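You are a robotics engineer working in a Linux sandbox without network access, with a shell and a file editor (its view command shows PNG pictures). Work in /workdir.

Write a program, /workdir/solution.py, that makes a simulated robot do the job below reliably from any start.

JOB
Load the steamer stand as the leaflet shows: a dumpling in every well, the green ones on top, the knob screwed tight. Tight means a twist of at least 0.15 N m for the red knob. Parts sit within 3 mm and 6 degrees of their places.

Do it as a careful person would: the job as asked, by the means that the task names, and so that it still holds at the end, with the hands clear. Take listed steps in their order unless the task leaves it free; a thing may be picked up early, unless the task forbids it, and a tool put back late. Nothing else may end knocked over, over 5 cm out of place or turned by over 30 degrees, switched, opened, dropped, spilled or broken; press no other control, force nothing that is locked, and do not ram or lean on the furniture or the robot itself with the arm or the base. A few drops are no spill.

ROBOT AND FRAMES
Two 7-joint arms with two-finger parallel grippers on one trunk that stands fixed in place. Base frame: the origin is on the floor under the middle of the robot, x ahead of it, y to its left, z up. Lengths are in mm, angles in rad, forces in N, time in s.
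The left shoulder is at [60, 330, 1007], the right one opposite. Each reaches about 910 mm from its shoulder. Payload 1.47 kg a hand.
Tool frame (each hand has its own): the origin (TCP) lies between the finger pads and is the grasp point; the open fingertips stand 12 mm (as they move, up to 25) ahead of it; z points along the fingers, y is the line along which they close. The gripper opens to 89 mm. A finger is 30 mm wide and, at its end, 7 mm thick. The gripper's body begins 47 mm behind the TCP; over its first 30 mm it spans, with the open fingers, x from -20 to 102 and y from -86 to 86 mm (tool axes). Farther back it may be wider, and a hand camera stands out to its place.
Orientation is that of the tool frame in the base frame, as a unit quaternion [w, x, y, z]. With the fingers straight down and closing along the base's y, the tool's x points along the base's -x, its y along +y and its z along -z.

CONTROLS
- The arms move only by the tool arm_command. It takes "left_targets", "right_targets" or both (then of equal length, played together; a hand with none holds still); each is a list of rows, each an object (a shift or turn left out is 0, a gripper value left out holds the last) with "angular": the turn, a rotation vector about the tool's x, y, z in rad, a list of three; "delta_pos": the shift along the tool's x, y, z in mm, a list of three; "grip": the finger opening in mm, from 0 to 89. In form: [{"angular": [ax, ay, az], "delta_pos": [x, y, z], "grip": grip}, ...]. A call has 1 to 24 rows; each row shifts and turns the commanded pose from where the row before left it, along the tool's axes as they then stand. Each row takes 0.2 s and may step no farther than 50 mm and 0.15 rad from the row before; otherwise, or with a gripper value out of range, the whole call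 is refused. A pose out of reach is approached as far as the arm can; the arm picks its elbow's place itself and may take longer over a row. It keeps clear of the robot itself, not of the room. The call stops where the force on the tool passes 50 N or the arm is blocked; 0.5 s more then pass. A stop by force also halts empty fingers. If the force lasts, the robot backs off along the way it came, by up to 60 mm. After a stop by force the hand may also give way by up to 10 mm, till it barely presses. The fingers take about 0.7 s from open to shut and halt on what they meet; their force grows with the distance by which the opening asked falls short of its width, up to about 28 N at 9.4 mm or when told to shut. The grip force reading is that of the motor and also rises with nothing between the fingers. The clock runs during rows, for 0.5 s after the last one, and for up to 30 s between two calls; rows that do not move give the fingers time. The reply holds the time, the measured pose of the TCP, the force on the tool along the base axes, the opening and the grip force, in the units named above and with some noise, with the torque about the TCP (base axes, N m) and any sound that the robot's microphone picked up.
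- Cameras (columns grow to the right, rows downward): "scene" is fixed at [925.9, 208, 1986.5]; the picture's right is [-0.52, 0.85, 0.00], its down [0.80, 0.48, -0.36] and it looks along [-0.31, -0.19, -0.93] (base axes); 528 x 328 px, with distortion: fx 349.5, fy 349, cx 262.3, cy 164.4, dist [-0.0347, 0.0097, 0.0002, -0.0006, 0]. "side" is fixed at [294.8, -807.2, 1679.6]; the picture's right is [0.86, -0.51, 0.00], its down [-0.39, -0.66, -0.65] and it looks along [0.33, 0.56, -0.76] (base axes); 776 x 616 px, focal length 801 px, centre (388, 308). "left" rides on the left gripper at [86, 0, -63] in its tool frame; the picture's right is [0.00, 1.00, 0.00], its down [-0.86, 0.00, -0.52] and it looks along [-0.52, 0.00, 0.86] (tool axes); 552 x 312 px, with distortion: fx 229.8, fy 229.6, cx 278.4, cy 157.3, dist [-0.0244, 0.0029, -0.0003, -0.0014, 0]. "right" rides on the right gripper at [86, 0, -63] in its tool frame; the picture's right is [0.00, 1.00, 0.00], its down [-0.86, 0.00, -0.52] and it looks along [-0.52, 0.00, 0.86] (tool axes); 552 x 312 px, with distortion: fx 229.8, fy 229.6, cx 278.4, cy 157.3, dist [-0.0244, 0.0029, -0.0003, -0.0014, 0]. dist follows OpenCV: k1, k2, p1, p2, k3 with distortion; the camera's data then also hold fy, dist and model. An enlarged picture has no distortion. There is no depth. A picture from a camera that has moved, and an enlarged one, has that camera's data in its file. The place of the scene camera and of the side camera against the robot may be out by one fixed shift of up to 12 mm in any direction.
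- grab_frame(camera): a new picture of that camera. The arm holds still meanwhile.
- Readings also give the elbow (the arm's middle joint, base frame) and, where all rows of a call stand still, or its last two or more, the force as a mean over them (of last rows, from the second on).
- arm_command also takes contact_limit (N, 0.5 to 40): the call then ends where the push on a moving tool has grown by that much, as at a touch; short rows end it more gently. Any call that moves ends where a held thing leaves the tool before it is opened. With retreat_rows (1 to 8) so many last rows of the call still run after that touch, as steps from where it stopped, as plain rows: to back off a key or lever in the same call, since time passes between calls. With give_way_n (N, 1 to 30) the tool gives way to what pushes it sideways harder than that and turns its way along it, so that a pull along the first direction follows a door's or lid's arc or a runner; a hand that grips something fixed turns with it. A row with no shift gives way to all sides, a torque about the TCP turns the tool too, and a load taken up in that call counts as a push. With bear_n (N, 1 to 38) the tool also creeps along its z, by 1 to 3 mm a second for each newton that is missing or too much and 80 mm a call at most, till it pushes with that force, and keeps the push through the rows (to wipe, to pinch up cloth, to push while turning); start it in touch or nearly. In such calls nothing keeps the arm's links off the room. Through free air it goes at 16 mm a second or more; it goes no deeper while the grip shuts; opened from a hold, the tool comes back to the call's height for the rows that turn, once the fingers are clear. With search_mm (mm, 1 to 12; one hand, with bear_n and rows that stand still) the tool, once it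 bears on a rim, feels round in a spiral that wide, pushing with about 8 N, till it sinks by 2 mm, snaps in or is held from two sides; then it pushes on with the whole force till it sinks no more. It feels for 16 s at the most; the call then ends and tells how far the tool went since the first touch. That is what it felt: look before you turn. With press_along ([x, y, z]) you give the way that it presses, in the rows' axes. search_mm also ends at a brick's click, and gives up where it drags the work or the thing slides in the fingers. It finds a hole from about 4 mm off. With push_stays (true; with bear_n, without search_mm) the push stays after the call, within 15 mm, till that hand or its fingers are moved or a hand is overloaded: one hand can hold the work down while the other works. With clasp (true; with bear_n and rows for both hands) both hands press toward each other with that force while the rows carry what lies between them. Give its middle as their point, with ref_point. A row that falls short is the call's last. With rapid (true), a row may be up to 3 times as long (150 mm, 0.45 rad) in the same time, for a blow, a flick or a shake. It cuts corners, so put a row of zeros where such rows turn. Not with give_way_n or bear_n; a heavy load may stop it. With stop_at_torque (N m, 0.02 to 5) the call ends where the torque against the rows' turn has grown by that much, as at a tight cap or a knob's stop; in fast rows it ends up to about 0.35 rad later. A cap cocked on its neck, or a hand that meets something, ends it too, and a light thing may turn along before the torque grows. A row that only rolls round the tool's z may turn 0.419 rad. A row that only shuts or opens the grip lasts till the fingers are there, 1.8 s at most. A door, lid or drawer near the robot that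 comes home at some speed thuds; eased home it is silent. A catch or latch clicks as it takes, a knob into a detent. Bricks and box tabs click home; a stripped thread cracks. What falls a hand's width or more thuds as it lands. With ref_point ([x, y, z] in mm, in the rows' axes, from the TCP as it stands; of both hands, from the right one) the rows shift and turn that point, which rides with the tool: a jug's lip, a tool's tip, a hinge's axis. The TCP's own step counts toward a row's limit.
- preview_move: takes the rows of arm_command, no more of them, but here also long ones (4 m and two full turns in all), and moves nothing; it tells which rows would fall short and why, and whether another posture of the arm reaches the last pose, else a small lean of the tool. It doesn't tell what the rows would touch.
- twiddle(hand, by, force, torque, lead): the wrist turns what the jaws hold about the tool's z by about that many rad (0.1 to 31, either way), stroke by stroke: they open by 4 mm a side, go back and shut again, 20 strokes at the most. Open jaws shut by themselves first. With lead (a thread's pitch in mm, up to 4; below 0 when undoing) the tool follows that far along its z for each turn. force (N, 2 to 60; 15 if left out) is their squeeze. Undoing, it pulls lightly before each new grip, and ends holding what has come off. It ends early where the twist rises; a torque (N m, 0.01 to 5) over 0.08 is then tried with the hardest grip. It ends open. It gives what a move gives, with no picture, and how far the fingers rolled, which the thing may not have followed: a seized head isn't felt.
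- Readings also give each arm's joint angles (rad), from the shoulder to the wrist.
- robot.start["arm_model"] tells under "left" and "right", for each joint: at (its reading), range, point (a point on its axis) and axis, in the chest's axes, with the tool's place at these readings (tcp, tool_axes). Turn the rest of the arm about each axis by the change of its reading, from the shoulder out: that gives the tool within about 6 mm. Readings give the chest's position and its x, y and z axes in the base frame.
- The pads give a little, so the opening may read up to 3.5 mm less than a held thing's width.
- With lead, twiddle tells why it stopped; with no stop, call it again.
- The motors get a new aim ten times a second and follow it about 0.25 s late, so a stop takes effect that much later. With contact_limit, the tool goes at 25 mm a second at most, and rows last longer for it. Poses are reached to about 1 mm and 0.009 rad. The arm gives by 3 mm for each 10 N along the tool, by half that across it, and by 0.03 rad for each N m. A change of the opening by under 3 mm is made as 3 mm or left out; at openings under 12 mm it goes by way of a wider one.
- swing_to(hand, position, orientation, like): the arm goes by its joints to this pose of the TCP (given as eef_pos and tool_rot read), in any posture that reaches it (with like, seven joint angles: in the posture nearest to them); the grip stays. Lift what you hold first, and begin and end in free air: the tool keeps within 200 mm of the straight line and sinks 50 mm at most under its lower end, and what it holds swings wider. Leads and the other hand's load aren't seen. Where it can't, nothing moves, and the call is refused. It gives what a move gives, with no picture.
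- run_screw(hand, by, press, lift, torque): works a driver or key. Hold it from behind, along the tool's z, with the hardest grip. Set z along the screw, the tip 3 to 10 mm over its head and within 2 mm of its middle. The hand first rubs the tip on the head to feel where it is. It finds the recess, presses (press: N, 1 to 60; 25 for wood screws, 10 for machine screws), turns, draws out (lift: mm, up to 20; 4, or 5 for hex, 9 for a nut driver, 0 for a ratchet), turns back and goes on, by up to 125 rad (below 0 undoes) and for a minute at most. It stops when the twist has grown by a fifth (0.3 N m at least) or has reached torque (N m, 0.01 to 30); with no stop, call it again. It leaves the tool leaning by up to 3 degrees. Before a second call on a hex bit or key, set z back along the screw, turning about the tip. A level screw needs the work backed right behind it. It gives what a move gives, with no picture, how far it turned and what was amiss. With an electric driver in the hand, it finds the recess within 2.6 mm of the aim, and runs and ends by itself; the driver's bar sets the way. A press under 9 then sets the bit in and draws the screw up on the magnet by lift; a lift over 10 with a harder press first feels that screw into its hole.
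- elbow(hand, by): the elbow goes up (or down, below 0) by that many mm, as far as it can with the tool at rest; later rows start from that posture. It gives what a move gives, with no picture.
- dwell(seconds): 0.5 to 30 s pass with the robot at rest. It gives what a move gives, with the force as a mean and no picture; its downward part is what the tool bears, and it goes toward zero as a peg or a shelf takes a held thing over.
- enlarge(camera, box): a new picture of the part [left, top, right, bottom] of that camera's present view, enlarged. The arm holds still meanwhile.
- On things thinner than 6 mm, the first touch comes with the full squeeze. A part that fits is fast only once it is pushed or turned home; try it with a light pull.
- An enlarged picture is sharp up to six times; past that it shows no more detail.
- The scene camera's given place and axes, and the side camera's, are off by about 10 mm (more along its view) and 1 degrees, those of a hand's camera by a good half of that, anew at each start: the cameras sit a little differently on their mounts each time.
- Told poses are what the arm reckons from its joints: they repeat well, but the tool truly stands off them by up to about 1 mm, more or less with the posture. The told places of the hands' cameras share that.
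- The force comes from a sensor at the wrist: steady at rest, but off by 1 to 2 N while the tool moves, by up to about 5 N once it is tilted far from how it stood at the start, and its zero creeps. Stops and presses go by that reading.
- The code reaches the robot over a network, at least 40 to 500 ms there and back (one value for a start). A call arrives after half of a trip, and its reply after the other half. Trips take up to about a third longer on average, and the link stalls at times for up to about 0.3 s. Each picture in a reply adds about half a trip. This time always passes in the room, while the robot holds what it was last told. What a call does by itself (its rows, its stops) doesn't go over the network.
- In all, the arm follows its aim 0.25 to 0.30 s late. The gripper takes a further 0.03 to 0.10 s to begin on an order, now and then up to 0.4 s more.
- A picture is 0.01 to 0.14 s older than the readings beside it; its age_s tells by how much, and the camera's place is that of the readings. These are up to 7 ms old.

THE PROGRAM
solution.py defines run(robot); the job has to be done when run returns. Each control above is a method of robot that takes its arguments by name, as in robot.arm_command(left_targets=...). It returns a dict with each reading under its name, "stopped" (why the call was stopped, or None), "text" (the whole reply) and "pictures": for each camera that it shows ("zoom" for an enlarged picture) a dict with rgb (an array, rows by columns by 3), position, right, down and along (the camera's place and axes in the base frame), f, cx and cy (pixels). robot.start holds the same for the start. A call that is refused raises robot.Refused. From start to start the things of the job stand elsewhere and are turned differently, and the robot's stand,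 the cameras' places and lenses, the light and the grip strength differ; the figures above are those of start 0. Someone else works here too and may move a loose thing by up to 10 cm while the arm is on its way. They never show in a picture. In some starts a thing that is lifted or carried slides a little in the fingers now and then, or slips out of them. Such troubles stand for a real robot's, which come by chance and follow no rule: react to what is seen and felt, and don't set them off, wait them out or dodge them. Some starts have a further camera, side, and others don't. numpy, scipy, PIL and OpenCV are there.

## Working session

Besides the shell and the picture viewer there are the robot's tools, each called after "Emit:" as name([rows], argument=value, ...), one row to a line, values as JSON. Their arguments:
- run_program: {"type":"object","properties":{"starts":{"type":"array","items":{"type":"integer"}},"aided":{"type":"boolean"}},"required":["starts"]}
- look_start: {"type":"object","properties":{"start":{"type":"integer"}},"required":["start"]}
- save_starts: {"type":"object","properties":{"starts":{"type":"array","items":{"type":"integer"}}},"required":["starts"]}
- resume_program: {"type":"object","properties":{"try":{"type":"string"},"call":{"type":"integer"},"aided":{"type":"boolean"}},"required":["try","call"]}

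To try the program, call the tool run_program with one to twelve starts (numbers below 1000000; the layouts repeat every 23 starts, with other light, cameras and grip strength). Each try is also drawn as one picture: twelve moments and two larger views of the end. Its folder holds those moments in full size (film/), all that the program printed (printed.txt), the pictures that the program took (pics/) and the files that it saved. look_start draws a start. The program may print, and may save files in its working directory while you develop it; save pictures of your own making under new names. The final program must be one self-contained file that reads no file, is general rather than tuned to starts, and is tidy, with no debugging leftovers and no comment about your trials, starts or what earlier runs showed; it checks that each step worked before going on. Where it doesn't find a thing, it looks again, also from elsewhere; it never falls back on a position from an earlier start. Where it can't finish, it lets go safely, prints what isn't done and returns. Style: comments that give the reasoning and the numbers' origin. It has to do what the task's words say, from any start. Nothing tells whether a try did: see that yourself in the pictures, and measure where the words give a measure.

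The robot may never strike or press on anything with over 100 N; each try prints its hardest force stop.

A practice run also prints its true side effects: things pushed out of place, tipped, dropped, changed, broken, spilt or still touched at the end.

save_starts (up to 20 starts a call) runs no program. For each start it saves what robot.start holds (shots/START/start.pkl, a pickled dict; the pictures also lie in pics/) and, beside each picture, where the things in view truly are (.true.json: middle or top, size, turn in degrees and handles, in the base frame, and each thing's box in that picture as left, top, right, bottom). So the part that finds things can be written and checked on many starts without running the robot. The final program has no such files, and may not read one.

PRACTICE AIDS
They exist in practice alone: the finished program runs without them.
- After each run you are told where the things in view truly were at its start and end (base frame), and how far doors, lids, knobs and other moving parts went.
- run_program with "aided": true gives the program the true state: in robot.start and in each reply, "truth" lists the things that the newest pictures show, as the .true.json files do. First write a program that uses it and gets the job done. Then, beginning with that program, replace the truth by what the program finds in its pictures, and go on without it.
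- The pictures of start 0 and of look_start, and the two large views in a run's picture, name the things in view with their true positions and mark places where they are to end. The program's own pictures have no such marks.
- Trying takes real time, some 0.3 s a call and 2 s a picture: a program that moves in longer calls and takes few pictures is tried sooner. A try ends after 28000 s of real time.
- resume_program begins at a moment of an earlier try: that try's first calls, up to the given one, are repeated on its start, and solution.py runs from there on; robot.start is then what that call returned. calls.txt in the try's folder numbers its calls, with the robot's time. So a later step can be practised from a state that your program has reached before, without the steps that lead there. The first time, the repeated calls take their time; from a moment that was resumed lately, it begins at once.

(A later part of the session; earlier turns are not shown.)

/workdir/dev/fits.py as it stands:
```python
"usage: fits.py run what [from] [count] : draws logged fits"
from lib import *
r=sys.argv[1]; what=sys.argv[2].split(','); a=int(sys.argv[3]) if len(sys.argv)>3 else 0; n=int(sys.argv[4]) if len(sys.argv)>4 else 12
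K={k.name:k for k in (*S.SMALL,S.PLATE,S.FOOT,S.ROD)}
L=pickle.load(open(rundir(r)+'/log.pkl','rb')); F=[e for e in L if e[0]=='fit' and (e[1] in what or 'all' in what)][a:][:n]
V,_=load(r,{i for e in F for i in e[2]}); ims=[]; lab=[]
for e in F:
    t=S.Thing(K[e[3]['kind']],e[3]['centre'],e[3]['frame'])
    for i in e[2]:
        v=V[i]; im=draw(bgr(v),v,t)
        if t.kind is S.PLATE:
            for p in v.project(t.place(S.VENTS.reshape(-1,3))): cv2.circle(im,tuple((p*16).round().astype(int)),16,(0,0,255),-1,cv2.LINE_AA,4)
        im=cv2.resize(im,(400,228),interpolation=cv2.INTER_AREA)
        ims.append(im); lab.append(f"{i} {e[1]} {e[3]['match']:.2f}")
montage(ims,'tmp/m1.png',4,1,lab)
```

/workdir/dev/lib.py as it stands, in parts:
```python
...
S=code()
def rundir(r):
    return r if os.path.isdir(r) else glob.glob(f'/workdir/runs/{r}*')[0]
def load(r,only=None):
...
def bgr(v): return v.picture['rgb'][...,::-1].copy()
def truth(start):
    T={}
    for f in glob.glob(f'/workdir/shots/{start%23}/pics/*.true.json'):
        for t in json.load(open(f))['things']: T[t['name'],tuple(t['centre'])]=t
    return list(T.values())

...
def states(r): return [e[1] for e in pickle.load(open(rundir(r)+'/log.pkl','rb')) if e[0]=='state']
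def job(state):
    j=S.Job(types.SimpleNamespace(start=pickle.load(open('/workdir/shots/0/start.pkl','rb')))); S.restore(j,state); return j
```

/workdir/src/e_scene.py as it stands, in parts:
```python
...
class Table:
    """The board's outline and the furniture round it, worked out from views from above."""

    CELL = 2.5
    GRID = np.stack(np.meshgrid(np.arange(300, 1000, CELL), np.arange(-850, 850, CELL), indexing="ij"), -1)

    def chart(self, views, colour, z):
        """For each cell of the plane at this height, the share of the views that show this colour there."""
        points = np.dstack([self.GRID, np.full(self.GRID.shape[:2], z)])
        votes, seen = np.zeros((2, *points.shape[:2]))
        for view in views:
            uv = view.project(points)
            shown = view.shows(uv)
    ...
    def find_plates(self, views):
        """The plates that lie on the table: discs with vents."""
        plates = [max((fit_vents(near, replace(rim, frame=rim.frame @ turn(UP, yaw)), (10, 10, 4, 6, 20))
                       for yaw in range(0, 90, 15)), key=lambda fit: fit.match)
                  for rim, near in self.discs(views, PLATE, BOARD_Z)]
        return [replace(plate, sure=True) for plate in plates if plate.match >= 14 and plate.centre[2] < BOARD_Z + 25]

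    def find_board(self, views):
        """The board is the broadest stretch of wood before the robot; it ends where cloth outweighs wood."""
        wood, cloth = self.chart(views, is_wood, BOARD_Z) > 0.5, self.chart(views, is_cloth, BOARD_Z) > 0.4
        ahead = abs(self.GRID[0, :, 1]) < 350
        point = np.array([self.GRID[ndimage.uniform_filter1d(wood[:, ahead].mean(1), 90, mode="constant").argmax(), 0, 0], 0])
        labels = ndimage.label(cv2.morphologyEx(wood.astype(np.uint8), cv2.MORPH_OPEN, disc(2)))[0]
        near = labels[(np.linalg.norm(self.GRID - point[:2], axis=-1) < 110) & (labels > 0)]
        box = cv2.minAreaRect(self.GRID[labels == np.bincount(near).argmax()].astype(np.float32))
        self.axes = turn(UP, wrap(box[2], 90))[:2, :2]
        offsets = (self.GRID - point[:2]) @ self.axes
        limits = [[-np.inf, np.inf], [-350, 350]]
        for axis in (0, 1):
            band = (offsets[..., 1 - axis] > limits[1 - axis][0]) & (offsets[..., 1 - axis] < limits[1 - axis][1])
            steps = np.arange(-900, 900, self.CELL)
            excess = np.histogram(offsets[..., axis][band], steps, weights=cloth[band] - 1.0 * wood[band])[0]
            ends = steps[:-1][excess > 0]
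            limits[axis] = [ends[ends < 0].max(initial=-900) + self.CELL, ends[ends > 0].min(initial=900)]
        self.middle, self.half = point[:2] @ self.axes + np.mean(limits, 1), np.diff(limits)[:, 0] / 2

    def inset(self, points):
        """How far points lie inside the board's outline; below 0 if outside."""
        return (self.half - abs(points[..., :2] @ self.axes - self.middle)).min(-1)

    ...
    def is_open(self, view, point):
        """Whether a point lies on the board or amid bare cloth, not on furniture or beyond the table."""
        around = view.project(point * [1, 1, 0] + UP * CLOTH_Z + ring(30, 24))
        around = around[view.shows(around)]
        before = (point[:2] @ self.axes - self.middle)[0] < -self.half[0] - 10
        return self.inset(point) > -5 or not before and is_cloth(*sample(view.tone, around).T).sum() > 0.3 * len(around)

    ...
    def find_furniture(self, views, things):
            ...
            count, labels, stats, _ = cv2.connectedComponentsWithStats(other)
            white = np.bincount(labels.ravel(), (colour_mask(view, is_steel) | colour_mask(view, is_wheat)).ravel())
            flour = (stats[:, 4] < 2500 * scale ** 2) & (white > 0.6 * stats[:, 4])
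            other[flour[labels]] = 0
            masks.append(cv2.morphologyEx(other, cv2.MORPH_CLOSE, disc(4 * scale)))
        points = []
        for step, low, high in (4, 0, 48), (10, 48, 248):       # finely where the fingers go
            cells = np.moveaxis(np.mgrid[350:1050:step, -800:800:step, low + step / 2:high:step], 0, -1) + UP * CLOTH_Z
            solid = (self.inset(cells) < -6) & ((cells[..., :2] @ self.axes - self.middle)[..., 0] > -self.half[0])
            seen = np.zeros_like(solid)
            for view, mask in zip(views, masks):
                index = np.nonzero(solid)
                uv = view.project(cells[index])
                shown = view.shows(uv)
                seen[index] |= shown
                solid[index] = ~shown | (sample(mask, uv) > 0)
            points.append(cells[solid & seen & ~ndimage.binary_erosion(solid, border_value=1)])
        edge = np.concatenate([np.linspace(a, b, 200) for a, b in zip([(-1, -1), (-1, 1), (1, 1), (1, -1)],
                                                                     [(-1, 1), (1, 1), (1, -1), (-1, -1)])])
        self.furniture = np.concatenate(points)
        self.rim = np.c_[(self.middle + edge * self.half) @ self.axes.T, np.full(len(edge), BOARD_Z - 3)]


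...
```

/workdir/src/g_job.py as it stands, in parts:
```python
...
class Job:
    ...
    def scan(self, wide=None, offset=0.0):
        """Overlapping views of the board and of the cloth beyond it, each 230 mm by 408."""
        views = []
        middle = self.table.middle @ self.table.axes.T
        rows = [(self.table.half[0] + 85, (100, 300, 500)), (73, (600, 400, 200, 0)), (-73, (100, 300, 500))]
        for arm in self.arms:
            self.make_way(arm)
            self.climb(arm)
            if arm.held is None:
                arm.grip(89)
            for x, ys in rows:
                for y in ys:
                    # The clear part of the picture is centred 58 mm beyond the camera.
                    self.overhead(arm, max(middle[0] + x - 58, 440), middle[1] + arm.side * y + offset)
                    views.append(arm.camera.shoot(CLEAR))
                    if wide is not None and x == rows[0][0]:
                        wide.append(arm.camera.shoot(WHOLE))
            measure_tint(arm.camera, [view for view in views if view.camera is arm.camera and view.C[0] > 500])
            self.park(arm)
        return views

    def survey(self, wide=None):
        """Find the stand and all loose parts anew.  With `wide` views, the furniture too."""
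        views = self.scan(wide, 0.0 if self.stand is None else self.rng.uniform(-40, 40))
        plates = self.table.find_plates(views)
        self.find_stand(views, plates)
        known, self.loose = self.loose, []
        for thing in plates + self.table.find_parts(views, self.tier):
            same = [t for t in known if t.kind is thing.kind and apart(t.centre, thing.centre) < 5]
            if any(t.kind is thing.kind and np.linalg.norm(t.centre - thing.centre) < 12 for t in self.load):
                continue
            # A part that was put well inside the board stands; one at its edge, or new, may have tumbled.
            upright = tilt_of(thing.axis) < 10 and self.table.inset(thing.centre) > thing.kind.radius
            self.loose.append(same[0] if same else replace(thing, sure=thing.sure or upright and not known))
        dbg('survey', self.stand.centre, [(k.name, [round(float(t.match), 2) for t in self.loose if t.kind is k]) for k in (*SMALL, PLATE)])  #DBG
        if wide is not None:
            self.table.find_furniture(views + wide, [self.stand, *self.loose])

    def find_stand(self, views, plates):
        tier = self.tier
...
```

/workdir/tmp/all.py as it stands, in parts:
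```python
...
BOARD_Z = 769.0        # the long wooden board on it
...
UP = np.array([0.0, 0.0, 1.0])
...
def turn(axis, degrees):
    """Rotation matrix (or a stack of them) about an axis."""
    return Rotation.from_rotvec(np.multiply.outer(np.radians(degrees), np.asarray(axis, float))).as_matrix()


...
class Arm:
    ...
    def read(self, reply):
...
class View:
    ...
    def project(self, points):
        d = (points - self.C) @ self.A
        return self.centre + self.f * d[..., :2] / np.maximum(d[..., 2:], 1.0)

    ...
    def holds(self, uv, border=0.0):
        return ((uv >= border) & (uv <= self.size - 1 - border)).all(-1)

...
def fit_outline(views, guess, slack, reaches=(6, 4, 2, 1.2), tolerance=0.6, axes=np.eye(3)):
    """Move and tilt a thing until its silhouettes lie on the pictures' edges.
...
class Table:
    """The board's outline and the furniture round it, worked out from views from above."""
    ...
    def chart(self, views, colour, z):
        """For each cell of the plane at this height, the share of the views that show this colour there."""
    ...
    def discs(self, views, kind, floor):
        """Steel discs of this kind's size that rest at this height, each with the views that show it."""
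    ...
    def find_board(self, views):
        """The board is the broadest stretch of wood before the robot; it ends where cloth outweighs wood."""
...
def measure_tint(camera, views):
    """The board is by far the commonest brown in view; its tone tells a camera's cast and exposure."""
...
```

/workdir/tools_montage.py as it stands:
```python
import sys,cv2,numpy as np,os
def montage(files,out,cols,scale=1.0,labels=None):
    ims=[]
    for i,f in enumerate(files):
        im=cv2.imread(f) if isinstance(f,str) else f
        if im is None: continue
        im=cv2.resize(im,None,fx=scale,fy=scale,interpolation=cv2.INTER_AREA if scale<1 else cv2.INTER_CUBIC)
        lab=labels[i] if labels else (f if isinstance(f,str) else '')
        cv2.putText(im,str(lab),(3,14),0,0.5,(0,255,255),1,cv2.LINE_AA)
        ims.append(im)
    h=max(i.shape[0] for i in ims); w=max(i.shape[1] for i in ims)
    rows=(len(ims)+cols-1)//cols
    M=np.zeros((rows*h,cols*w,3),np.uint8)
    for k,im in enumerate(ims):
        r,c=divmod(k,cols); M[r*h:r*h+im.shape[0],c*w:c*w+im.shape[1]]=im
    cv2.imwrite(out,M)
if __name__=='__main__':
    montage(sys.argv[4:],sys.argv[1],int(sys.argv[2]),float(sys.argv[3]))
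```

Emit:
run_program(starts=[1,4,18], aided=true)

```text
start 1: the program ran to its end; ended at 154 s after 102 calls; force stops 0; side effects: none; picture: runs/021_start1/film.png
truly, at the start (base frame, mm): steamer stand middle [578.0, 90.0, 853.0], turned -90.0 degrees; short spacer middle [453.0, 41.0, 780.0], turned -97.0 degrees; steamer plate middle [624.0, 622.0, 777.0], turned -29.0 degrees; wheat dumpling middle [693.0, -170.0, 779.0], turned 88.0 degrees; wheat dumpling middle [559.0, -241.0, 783.0], turned 71.0 degrees; wheat dumpling middle [473.0, 102.0, 783.0], turned 32.0 degrees; wheat dumpling middle [647.0, -347.0, 783.0], turned -16.0 degrees; long spacer middle [577.0, -184.0, 788.0], turned 46.0 degrees; steamer plate middle [516.0, 402.0, 777.0], turned -70.0 degrees; wheat dumpling middle [557.0, -308.0, 783.0], turned 71.0 degrees; wheat dumpling middle [491.0, -215.0, 783.0], turned 178.0 degrees; wheat dumpling middle [629.0, -237.0, 783.0], turned -145.0 degrees; wheat dumpling middle [559.0, -96.0, 783.0], turned -101.0 degrees; long spacer middle [603.0, -20.0, 788.0], turned -90.0 degrees; steamer plate middle [600.0, 254.0, 777.0], turned -50.0 degrees; spinach dumpling middle [534.0, -427.0, 774.0], turned 57.0 degrees
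truly, at the end (base frame, mm): steamer stand middle [578.0, 90.0, 853.0], turned -90.0 degrees; short spacer middle [453.0, 41.0, 780.0], turned -97.0 degrees; steamer plate middle [624.0, 622.0, 777.0], turned -29.0 degrees; wheat dumpling middle [693.0, -170.0, 779.0], turned 88.0 degrees; wheat dumpling middle [559.0, -241.0, 783.0], turned 71.0 degrees; wheat dumpling middle [473.0, 102.0, 783.0], turned 32.0 degrees; wheat dumpling middle [647.0, -347.0, 783.0], turned -16.0 degrees; long spacer middle [577.0, -184.0, 788.0], turned 46.0 degrees; steamer plate middle [516.0, 402.0, 777.0], turned -70.0 degrees; wheat dumpling middle [557.0, -308.0, 783.0], turned 71.0 degrees; wheat dumpling middle [491.0, -215.0, 783.0], turned 178.0 degrees; wheat dumpling middle [629.0, -237.0, 783.0], turned -145.0 degrees; wheat dumpling middle [559.0, -96.0, 783.0], turned -101.0 degrees; long spacer middle [603.0, -20.0, 788.0], turned -90.0 degrees; steamer plate middle [600.0, 254.0, 777.0], turned -50.0 degrees; spinach dumpling middle [534.0, -427.0, 774.0], turned 57.0 degrees
calib left [ 3.16 -0.18  2.2 ] [ 0.11  0.33 -0.71] 126 129 [ 86.27  -0.4  -63.23]
calib right [-3.13  4.68  1.27] [-0.45 -0.36  0.11] 144 148 [ 85.73   0.   -63.31]
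survey [578.12  89.74 775.  ] [('wheat dumpling', [0.95, 0.95, 0.94, 0.92, 0.91, 0.91, 0.91, 0.9]), ('green dumpling', [0.95, 0.93, 0.93, 0.85]), ('short spacer', [0.98, 0.83]), ('long spacer', [0.96, 0.92]), ('knob', [0.99]), ('plate', [66.0, 64.0, 87.0])]
parked [ 0.79 -0.7  -0.92  2.18 -0.54  1.45 -0.96] [ -26. -476. 1252.] [0.2 0.3 0.1] 98.0 None
elbow [-0.04 -0.38 -0.32  2.22 -0.12  1.29 -1.35] [  -3. -344. 1298.] [ 0.5 -0.4 -0.4] 109.2 clock: 109.2
swing [-0.42 -0.36  0.    2.22  0.    1.28 -1.46] [  10. -308. 1300.] [ 0.   0.1 -0.2] 110.7 clock: 110.7
[ 691. -170.  774.] 345 72 4.5 j3 0.73 -> [0.49 0.63] [0.4 0.  0.2] 1.2
[ 691. -170.  774.] 285 72 3.3 j3 0.48 -> [0.98 0.34] [ 0.5 -0.3  0.6] 1.3
[ 691. -170.  774.] 315 62 0.6 j3 0.464 -> [0.57 0.23] [-0.3 -0.1  0.2] 1.3
[ 535. -429.  773.] 270 72 4.0 j3 0.044 -> [0.33 0.04] [0.8 0.5 0.7] 0.0
[ 535. -429.  773.] 270 72 -1.0 j3 0.044 -> [0.33 0.04] [0.8 0.5 0.7] 0.0
[ 535. -429.  773.] 270 72 -1.0 j3 0.044 -> [0.33 0.04] [0.8 0.5 0.7] 0.0
[633. -86. 784.] 330 72 4.8 j3 0.258 -> [0.45 0.26] [ 0.7 -0.3  0.4] 0.0
[633. -86. 784.] 270 62 1.7 j3 0.178 -> [1.07 0.18] [-0.4 -0.6  0.8] 0.0
T no free way for the hand
real 170

start 4: the program ran to its end; ended at 102 s after 70 calls; force stops 0; side effects: none; picture: runs/021_start4/film.png
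truly, at the start (base frame, mm): steamer stand middle [678.0, 40.0, 853.0], turned -90.0 degrees; short spacer middle [570.0, 128.0, 780.0], turned 157.0 degrees; steamer plate middle [673.0, 587.0, 777.0], turned 150.0 degrees; wheat dumpling middle [573.0, -135.0, 783.0], turned -103.0 degrees; wheat dumpling middle [659.0, -291.0, 783.0], turned 71.0 degrees; wheat dumpling middle [550.0, -58.0, 783.0], turned -153.0 degrees; wheat dumpling middle [695.0, -479.0, 774.0], turned 16.0 degrees; long spacer middle [551.0, 25.0, 788.0], turned -97.0 degrees; steamer plate middle [616.0, 352.0, 777.0], turned -70.0 degrees; wheat dumpling middle [608.0, -79.0, 783.0], turned 87.0 degrees; wheat dumpling middle [727.0, -216.0, 783.0], turned 164.0 degrees; wheat dumpling middle [598.0, -439.0, 779.0], turned 148.0 degrees; wheat dumpling middle [668.0, -138.0, 783.0], turned 164.0 degrees; long spacer middle [607.0, -204.0, 788.0], turned -145.0 degrees; steamer plate middle [700.0, 204.0, 777.0], turned -50.0 degrees; spinach dumpling middle [731.0, -151.0, 783.0], turned 42.0 degrees
truly, at the end (base frame, mm): steamer stand middle [678.0, 40.0, 853.0], turned -90.0 degrees; short spacer middle [570.0, 128.0, 780.0], turned 157.0 degrees; steamer plate middle [673.0, 587.0, 777.0], turned 150.0 degrees; wheat dumpling middle [573.0, -135.0, 783.0], turned -103.0 degrees; wheat dumpling middle [659.0, -291.0, 783.0], turned 71.0 degrees; wheat dumpling middle [550.0, -58.0, 783.0], turned -153.0 degrees; wheat dumpling middle [695.0, -479.0, 774.0], turned 16.0 degrees; long spacer middle [551.0, 25.0, 788.0], turned -97.0 degrees; steamer plate middle [616.0, 352.0, 777.0], turned -70.0 degrees; wheat dumpling middle [608.0, -79.0, 783.0], turned 87.0 degrees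; wheat dumpling middle [727.0, -216.0, 783.0], turned 164.0 degrees; wheat dumpling middle [598.0, -439.0, 779.0], turned 148.0 degrees; wheat dumpling middle [668.0, -138.0, 783.0], turned 164.0 degrees; long spacer middle [607.0, -204.0, 788.0], turned -145.0 degrees; steamer plate middle [700.0, 204.0, 777.0], turned -50.0 degrees; spinach dumpling middle [731.0, -151.0, 783.0], turned 42.0 degrees
calib left [ 1.18 -0.03  7.36] [-0.26  0.06  0.27] 121 123 [ 86.15  -0.37 -63.44]
calib right [-14.03  -1.76   7.8 ] [0.18 0.11 0.24] 135 149 [ 87.34   0.   -62.58]
Traceback (most recent call last):
  File "solution.py", line 1632, in run
    Job(robot).work()
    ~~~~~~~~~~~~~~~^^
  File "solution.py", line 1637, in work
    self.survey(self.get_bearings()); dump(self)
    ~~~~~~~~~~~^^^^^^^^^^^^^^^^^^^^^
  File "solution.py", line 1228, in survey
    self.find_stand(views, plates)
    ~~~~~~~~~~~~~~~^^^^^^^^^^^^^^^
  File "solution.py", line 1254, in find_stand
    raise Lost("the stand is not to be seen")
<run_path>.Lost: the stand is not to be seen
real 108

start 18: the program ran to its end; ended at 94 s after 70 calls; force stops 0; side effects: none; picture: runs/021_start18/film.png
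truly, at the start (base frame, mm): steamer stand middle [622.0, 47.0, 853.0], turned -90.0 degrees; short spacer middle [627.0, -47.0, 780.0], turned 164.0 degrees; steamer plate middle [594.0, 546.0, 777.0], turned -179.0 degrees; wheat dumpling middle [780.0, -14.0, 774.0], turned -24.0 degrees; wheat dumpling middle [737.0, -183.0, 778.0], turned -8.0 degrees; wheat dumpling middle [531.0, -144.0, 783.0], turned 104.0 degrees; wheat dumpling middle [670.0, -211.0, 783.0], turned 137.0 degrees; long spacer middle [594.0, -339.0, 788.0], turned 99.0 degrees; steamer plate middle [559.0, 359.0, 777.0], turned -70.0 degrees; wheat dumpling middle [597.0, -395.0, 783.0], turned -62.0 degrees; wheat dumpling middle [534.0, -213.0, 783.0], turned -154.0 degrees; wheat dumpling middle [673.0, -280.0, 783.0], turned -145.0 degrees; wheat dumpling middle [639.0, -120.0, 783.0], turned 156.0 degrees; long spacer middle [594.0, -269.0, 788.0], turned 155.0 degrees; steamer plate middle [643.0, 211.0, 777.0], turned -50.0 degrees; spinach dumpling middle [528.0, -426.0, 778.0], turned -96.0 degrees
truly, at the end (base frame, mm): steamer stand middle [622.0, 47.0, 853.0], turned -90.0 degrees; short spacer middle [627.0, -47.0, 780.0], turned 164.0 degrees; steamer plate middle [594.0, 546.0, 777.0], turned -179.0 degrees; wheat dumpling middle [780.0, -14.0, 774.0], turned -24.0 degrees; wheat dumpling middle [737.0, -183.0, 778.0], turned -8.0 degrees; wheat dumpling middle [531.0, -144.0, 783.0], turned 104.0 degrees; wheat dumpling middle [670.0, -211.0, 783.0], turned 137.0 degrees; long spacer middle [594.0, -339.0, 788.0], turned 99.0 degrees; steamer plate middle [559.0, 359.0, 777.0], turned -70.0 degrees; wheat dumpling middle [597.0, -395.0, 783.0], turned -62.0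 degrees; wheat dumpling middle [534.0, -213.0, 783.0], turned -154.0 degrees; wheat dumpling middle [673.0, -280.0, 783.0], turned -145.0 degrees; wheat dumpling middle [639.0, -120.0, 783.0], turned 156.0 degrees; long spacer middle [594.0, -269.0, 788.0], turned 155.0 degrees; steamer plate middle [643.0, 211.0, 777.0], turned -50.0 degrees; spinach dumpling middle [528.0, -426.0, 778.0], turned -96.0 degrees
calib left [0.44 0.5  7.72] [ 0.47 -0.4  -0.41] 121 128 [ 86.37  -0.37 -63.28]
calib right [10.5  -0.95  1.52] [-0.93 -0.18 -0.21] 122 130 [ 85.82  -0.11 -63.31]
Traceback (most recent call last):
  File "solution.py", line 1632, in run
    Job(robot).work()
    ~~~~~~~~~~~~~~~^^
  File "solution.py", line 1637, in work
    self.survey(self.get_bearings()); dump(self)
    ~~~~~~~~~~~^^^^^^^^^^^^^^^^^^^^^
  File "solution.py", line 1228, in survey
    self.find_stand(views, plates)
    ~~~~~~~~~~~~~~~^^^^^^^^^^^^^^^
  File "solution.py", line 1254, in find_stand
    raise Lost("the stand is not to be seen")
<run_path>.Lost: the stand is not to be seen
real 102
```

```bash
cd /workdir && cat >> dev/lib.py <<'E'
def scans(r):
    "list of (zoom views, wide views) for each survey of a job run"
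    L=pickle.load(open(rundir(r)+'/log.pkl','rb')); P=[e[1] for e in L if e[0]=='pic']
    idx=[i for i,e in enumerate(P) if e['by'].split('/')[-1] in('scan','get_bearings')]
    V,_=load(r,set(idx)); out=[]
    for i in idx:
        if not out or i-last>5: out.append(([],[]))
        last=i; out[-1][int(V[i].f<300)].append(V[i])
    for Z,W in out:
        for h in('left','right'):
            A=[v for v in Z+W if v.meta['hand']==h]
            if not A: continue
            for v in A: v.camera=A[-1].camera
            S.measure_tint(A[-1].camera,[v for v in A if v.C[0]>500 and v.f>300])
    return out
E
cat > dev/s1.py <<'E'
from lib import *
ims=[]
for r in sys.argv[1:]:
    Z,W=scans(r)[0]; tb=S.Table(); tb.find_board([w for w in W if w.meta['by'].endswith('bearings')]); print(r,len(Z),len(W),tb.middle,tb.half)
    for f,near in tb.discs(Z,S.FOOT,769): print('  ',f.centre,round(f.match,2),len(near),[round(S.fit_outline([v],f,(3,3,.3,.3),(4,2),1.5).match,2) for v in near])
    ch=tb.chart(Z,S.is_steel,781); ims.append(cv2.cvtColor((ch[::-1,::-1]*255).astype(np.uint8),cv2.COLOR_GRAY2BGR))
    c=np.array([t['centre'] for t in truth(int(r.split('start')[1])) if 'stand' in t['name']][0]); c[2]=775
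    ims+=[cv2.resize(bgr(v),(680,280)) for v in Z if v.holds(v.project(c),30)][:1]
montage(ims,'tmp/m1.png',2,1)
E
python3 dev/s1.py 021_start4 021_start18
```

```text
021_start4 20 8 [80.    1.25] [450.   898.75]
   [678.67  39.81 775.03] 0.98 2 [np.float64(1.0), np.float64(0.99)]
   [692.99 206.16 775.01] 0.62 1 [np.float64(0.6)]
   [ 659.93 -266.56  774.93] 0.35 2 [np.float64(0.51), np.float64(0.54)]
021_start18 20 8 [162.5   86.95] [562.5  503.75]
   [587.73 546.97 775.05] 0.55 4 [np.float64(0.61), np.float64(0.56), np.float64(0.66), np.float64(0.55)]
   [552.23 355.95 775.07] 0.44 4 [np.float64(0.46), np.float64(0.46), np.float64(0.53), np.float64(0.45)]
   [ 895.23 -143.37  774.99] 0.31 2 [np.float64(0.34), np.float64(0.34)]
   [ 860.77 -358.87  775.01] 0.29 2 [np.float64(0.28), np.float64(0.22)]
   [ 839.04 -528.71  775.  ] 0.26 1 [np.float64(0.29)]
   [853.4  217.11 775.02] 0.22 2 [np.float64(0.24), np.float64(0.18)]
   [ 877.79 -289.93  775.01] 0.21 2 [np.float64(0.23), np.float64(0.35)]
   [876.77 129.51 775.  ] 0.19 2 [np.float64(0.24), np.float64(0.13)]
   [871.28 306.43 775.  ] 0.14 2 [np.float64(0.29), np.float64(0.03)]
```

View /workdir/tmp/m1.png

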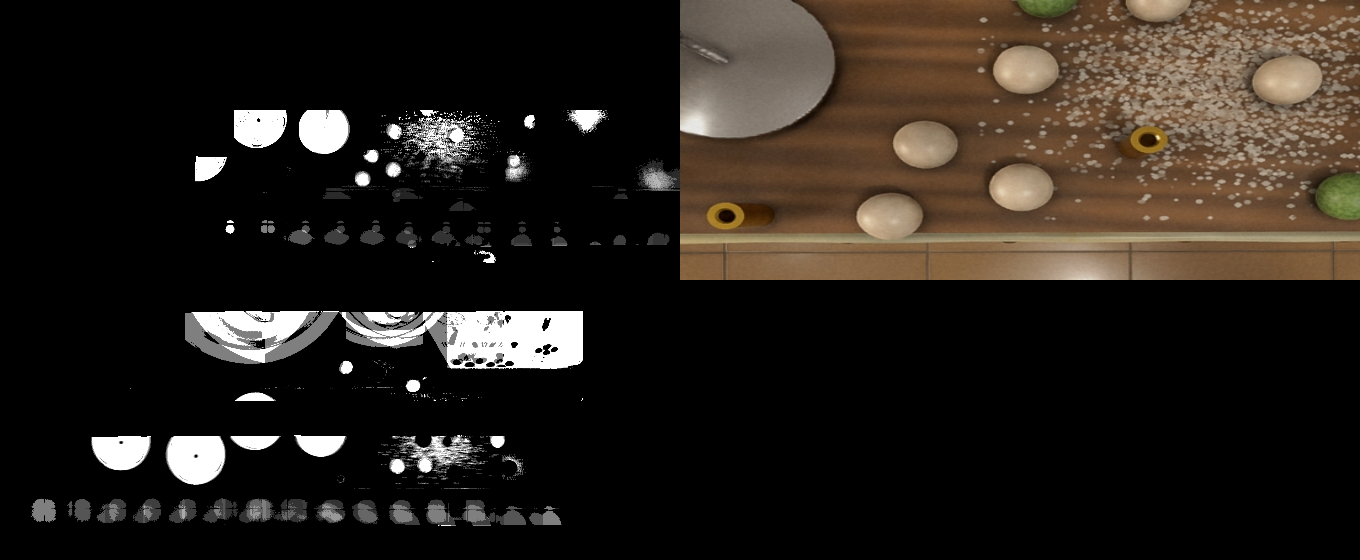

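```bash
cd /workdir && python3 - <<'E'
p='src/e_scene.py'; s=open(p).read()
old=s[s.index('    def find_board(self, views):'):s.index('    def inset(self')]
new='''    def find_board(self, views):
        """The board is wood with cloth beyond its far edge and its ends.  (The floor before it looks like wood.)"""
        evidence = (self.chart(views, is_wood, BOARD_Z) - self.chart(views, is_cloth, BOARD_Z)).astype(np.float32)
        offsets = np.moveaxis(np.mgrid[-80:81, -220:221], 0, -1) * self.CELL
        best = -np.inf
        for angle in np.arange(-5, 5.1, 0.5):
            axes = turn(UP, angle)[:2, :2]
            across, along = np.moveaxis(offsets @ axes, -1, 0)
            inside = np.minimum(self.HALF[0] - across, self.HALF[1] - abs(along))
            template = (np.clip(inside / 2, -1, 1) * (abs(inside) < 25) + 0.1 * (inside > 25)) * (across > -self.HALF[0])
            _, score, _, (column, row) = cv2.minMaxLoc(cv2.filter2D(evidence, -1, template, borderType=cv2.BORDER_CONSTANT))
            if score > best:
                best, self.middle, self.axes = score, self.GRID[row, column], axes

'''
s=s.replace(old,new)
s=s.replace('''    CELL = 2.5
''','''    HALF = np.array([124.0, 500.0])      # half the board's size
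    CELL = 2.5
''')
s=s.replace("return (self.half - abs(points[..., :2] @ self.axes - self.middle)).min(-1)",'''return (self.HALF - abs((points[..., :2] - self.middle) @ self.axes)).min(-1)

    def before(self, points):
        """How far points lie before the board's near edge, where the table ends too."""
        return -self.HALF[0] - (points[..., :2] - self.middle) @ self.axes[:, 0]''')
s=s.replace('''        before = (point[:2] @ self.axes - self.middle)[0] < -self.half[0] - 10
        return self.inset(point) > -5 or not before and is_cloth''','''        return self.inset(point) > -5 or self.before(point) < 10 and is_cloth''')
s=s.replace("((cells[..., :2] @ self.axes - self.middle)[..., 0] > -self.half[0])","(self.before(cells) < 0)")
s=s.replace("np.c_[(self.middle + edge * self.half) @ self.axes.T,","np.c_[self.middle + (edge * self.HALF) @ self.axes.T,")
open(p,'w').write(s)
p='src/g_job.py'; s=open(p).read()
s=s.replace("middle = self.table.middle @ self.table.axes.T","middle = self.table.middle").replace("self.table.half[0]","Table.HALF[0]")
s=s.replace('''        plates = self.table.find_plates(views)
''','''        if wide is not None:
            self.table.find_board(views + wide)
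        plates = self.table.find_plates(views)
''')
open(p,'w').write(s)
E
grep -n "half" src/*.py | grep -v "^src/c_camera\|#" ; cat > dev/s1.py <<'E'
from lib import *
import time
for r in sys.argv[1:]:
    Z,W=scans(r)[0]; tb=S.Table(); c=np.array([t['centre'] for t in truth(int(r.split('start')[1])) if 'stand' in t['name']][0])[:2]
    t0=time.time(); tb.find_board([w for w in W if w.meta['by'].endswith('bearings')]); a=tb.middle-c,tb.axes[1,0]; t1=time.time()
    tb.find_board(Z+W); print(r,*a,tb.middle-c,tb.axes[1,0],round(t1-t0,1))
E
python3 dev/s1.py 021_start4 021_start18 021_start1 020_start0 020_start6; python3 dev/fits.py 021_start1 look 0 12
```

```text
021_start4 [-20.5  40. ] 0.0 [-20.5  40. ] 0.0 0.3
021_start18 [-19.5  38. ] 0.0 [-19.5  40.5] 0.0 0.3
021_start1 [24.5 -5. ] 0.0 [24.5 -2.5] 0.0 0.3
020_start0 [-23.  40.] 0.0 [-20.5  40. ] 0.0 0.3
020_start6 [-20.5  40. ] 0.0 [-20.5  40. ] 0.0 0.3Traceback (most recent call last):
  File "/workdir/dev/fits.py", line 15, in <module>
    montage(ims,'tmp/m1.png',4,1,lab)
    ~~~~~~~^^^^^^^^^^^^^^^^^^^^^^^^^^
  File "/workdir/tools_montage.py", line 11, in montage
    h=max(i.shape[0] for i in ims); w=max(i.shape[1] for i in ims)
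ValueError: max() iterable argument is empty
```

View /workdir/tmp/m1.png

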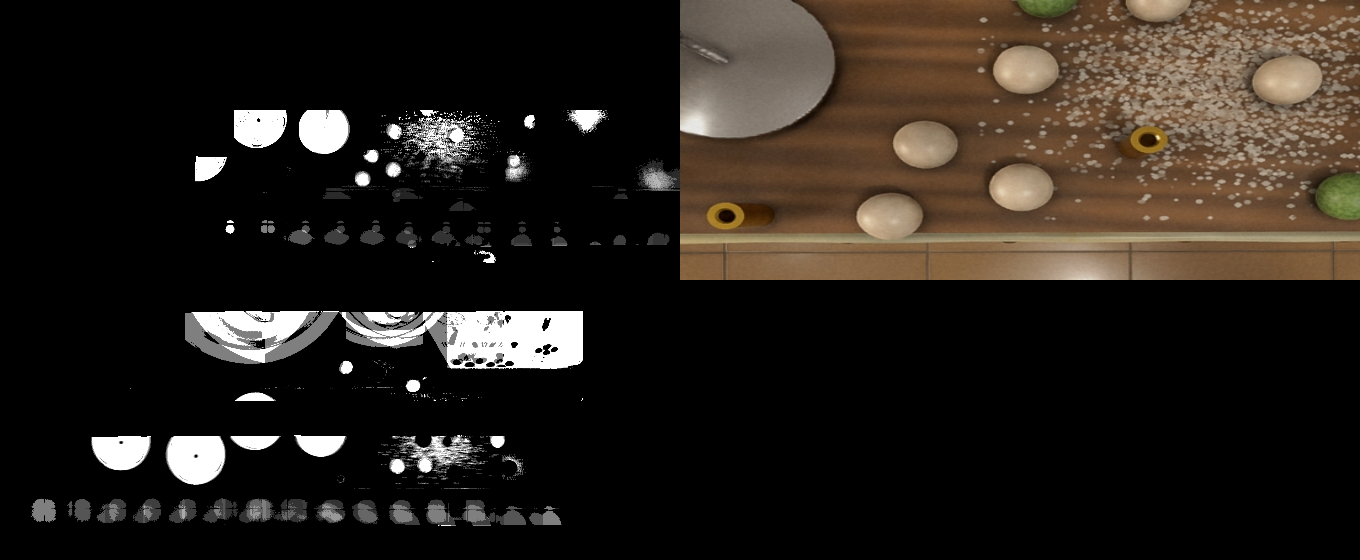

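```bash
cd /workdir && sed -i "s#glob.glob(f'/workdir/runs/{r}\*')\[0\]#sorted(glob.glob(f'/workdir/runs/{r}*'))[0]#" dev/lib.py && python3 dev/s1.py 021_start1; python3 dev/fits.py 021_start1 look 0 12
```

```text
021_start1 [-20.5  40. ] 0.0 [-20.5  40. ] 0.0 0.3
```

View /workdir/tmp/m1.png

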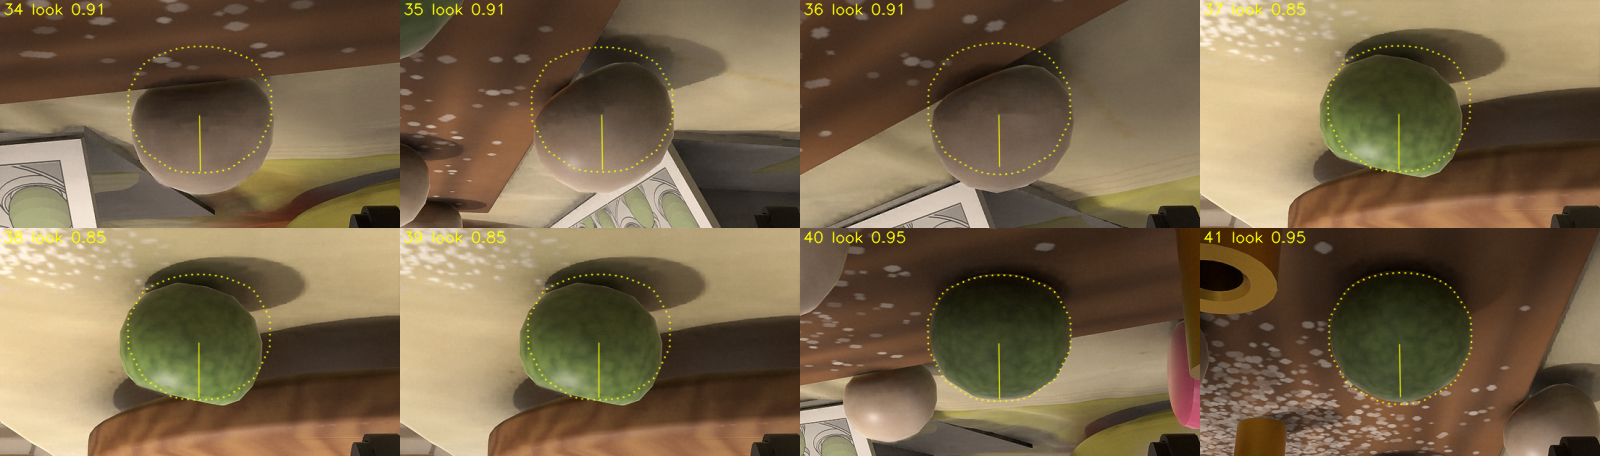

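```bash
cd /workdir && cat > dev/map.py <<'E'
from lib import *
def plot(j,k=1):
    F=j.table.furniture
    im=np.zeros((600,1600,3),np.uint8); px=lambda p:(int(800-p[1]),int(1000-p[0]))
    cm=cv2.applyColorMap(np.arange(256,dtype=np.uint8)[:,None],cv2.COLORMAP_JET)[:,0]
    for b in F[np.argsort(F[:,2])]: cv2.circle(im,px(b),2 if b[2]<807 else 4,cm[int(min(255,(b[2]-759)))].tolist(),-1)
    for b in j.table.rim: cv2.circle(im,px(b),1,(0,80,160),-1)
    for p in j.loose+[j.stand]: cv2.circle(im,px(p.centre),int(p.kind.radius),(255,255,255),1)
    return im
if __name__=='__main__':
    montage([plot(job(states(r)[0])) for r in sys.argv[1:]],'tmp/m1.png',1,.9,sys.argv[1:])
    Z,W=scans(sys.argv[1])[0]; montage([bgr(w) for w in W],'tmp/m2.png',4,.75)
E
python3 dev/map.py 021_start1 020_start6
```

```text
(no output)
```

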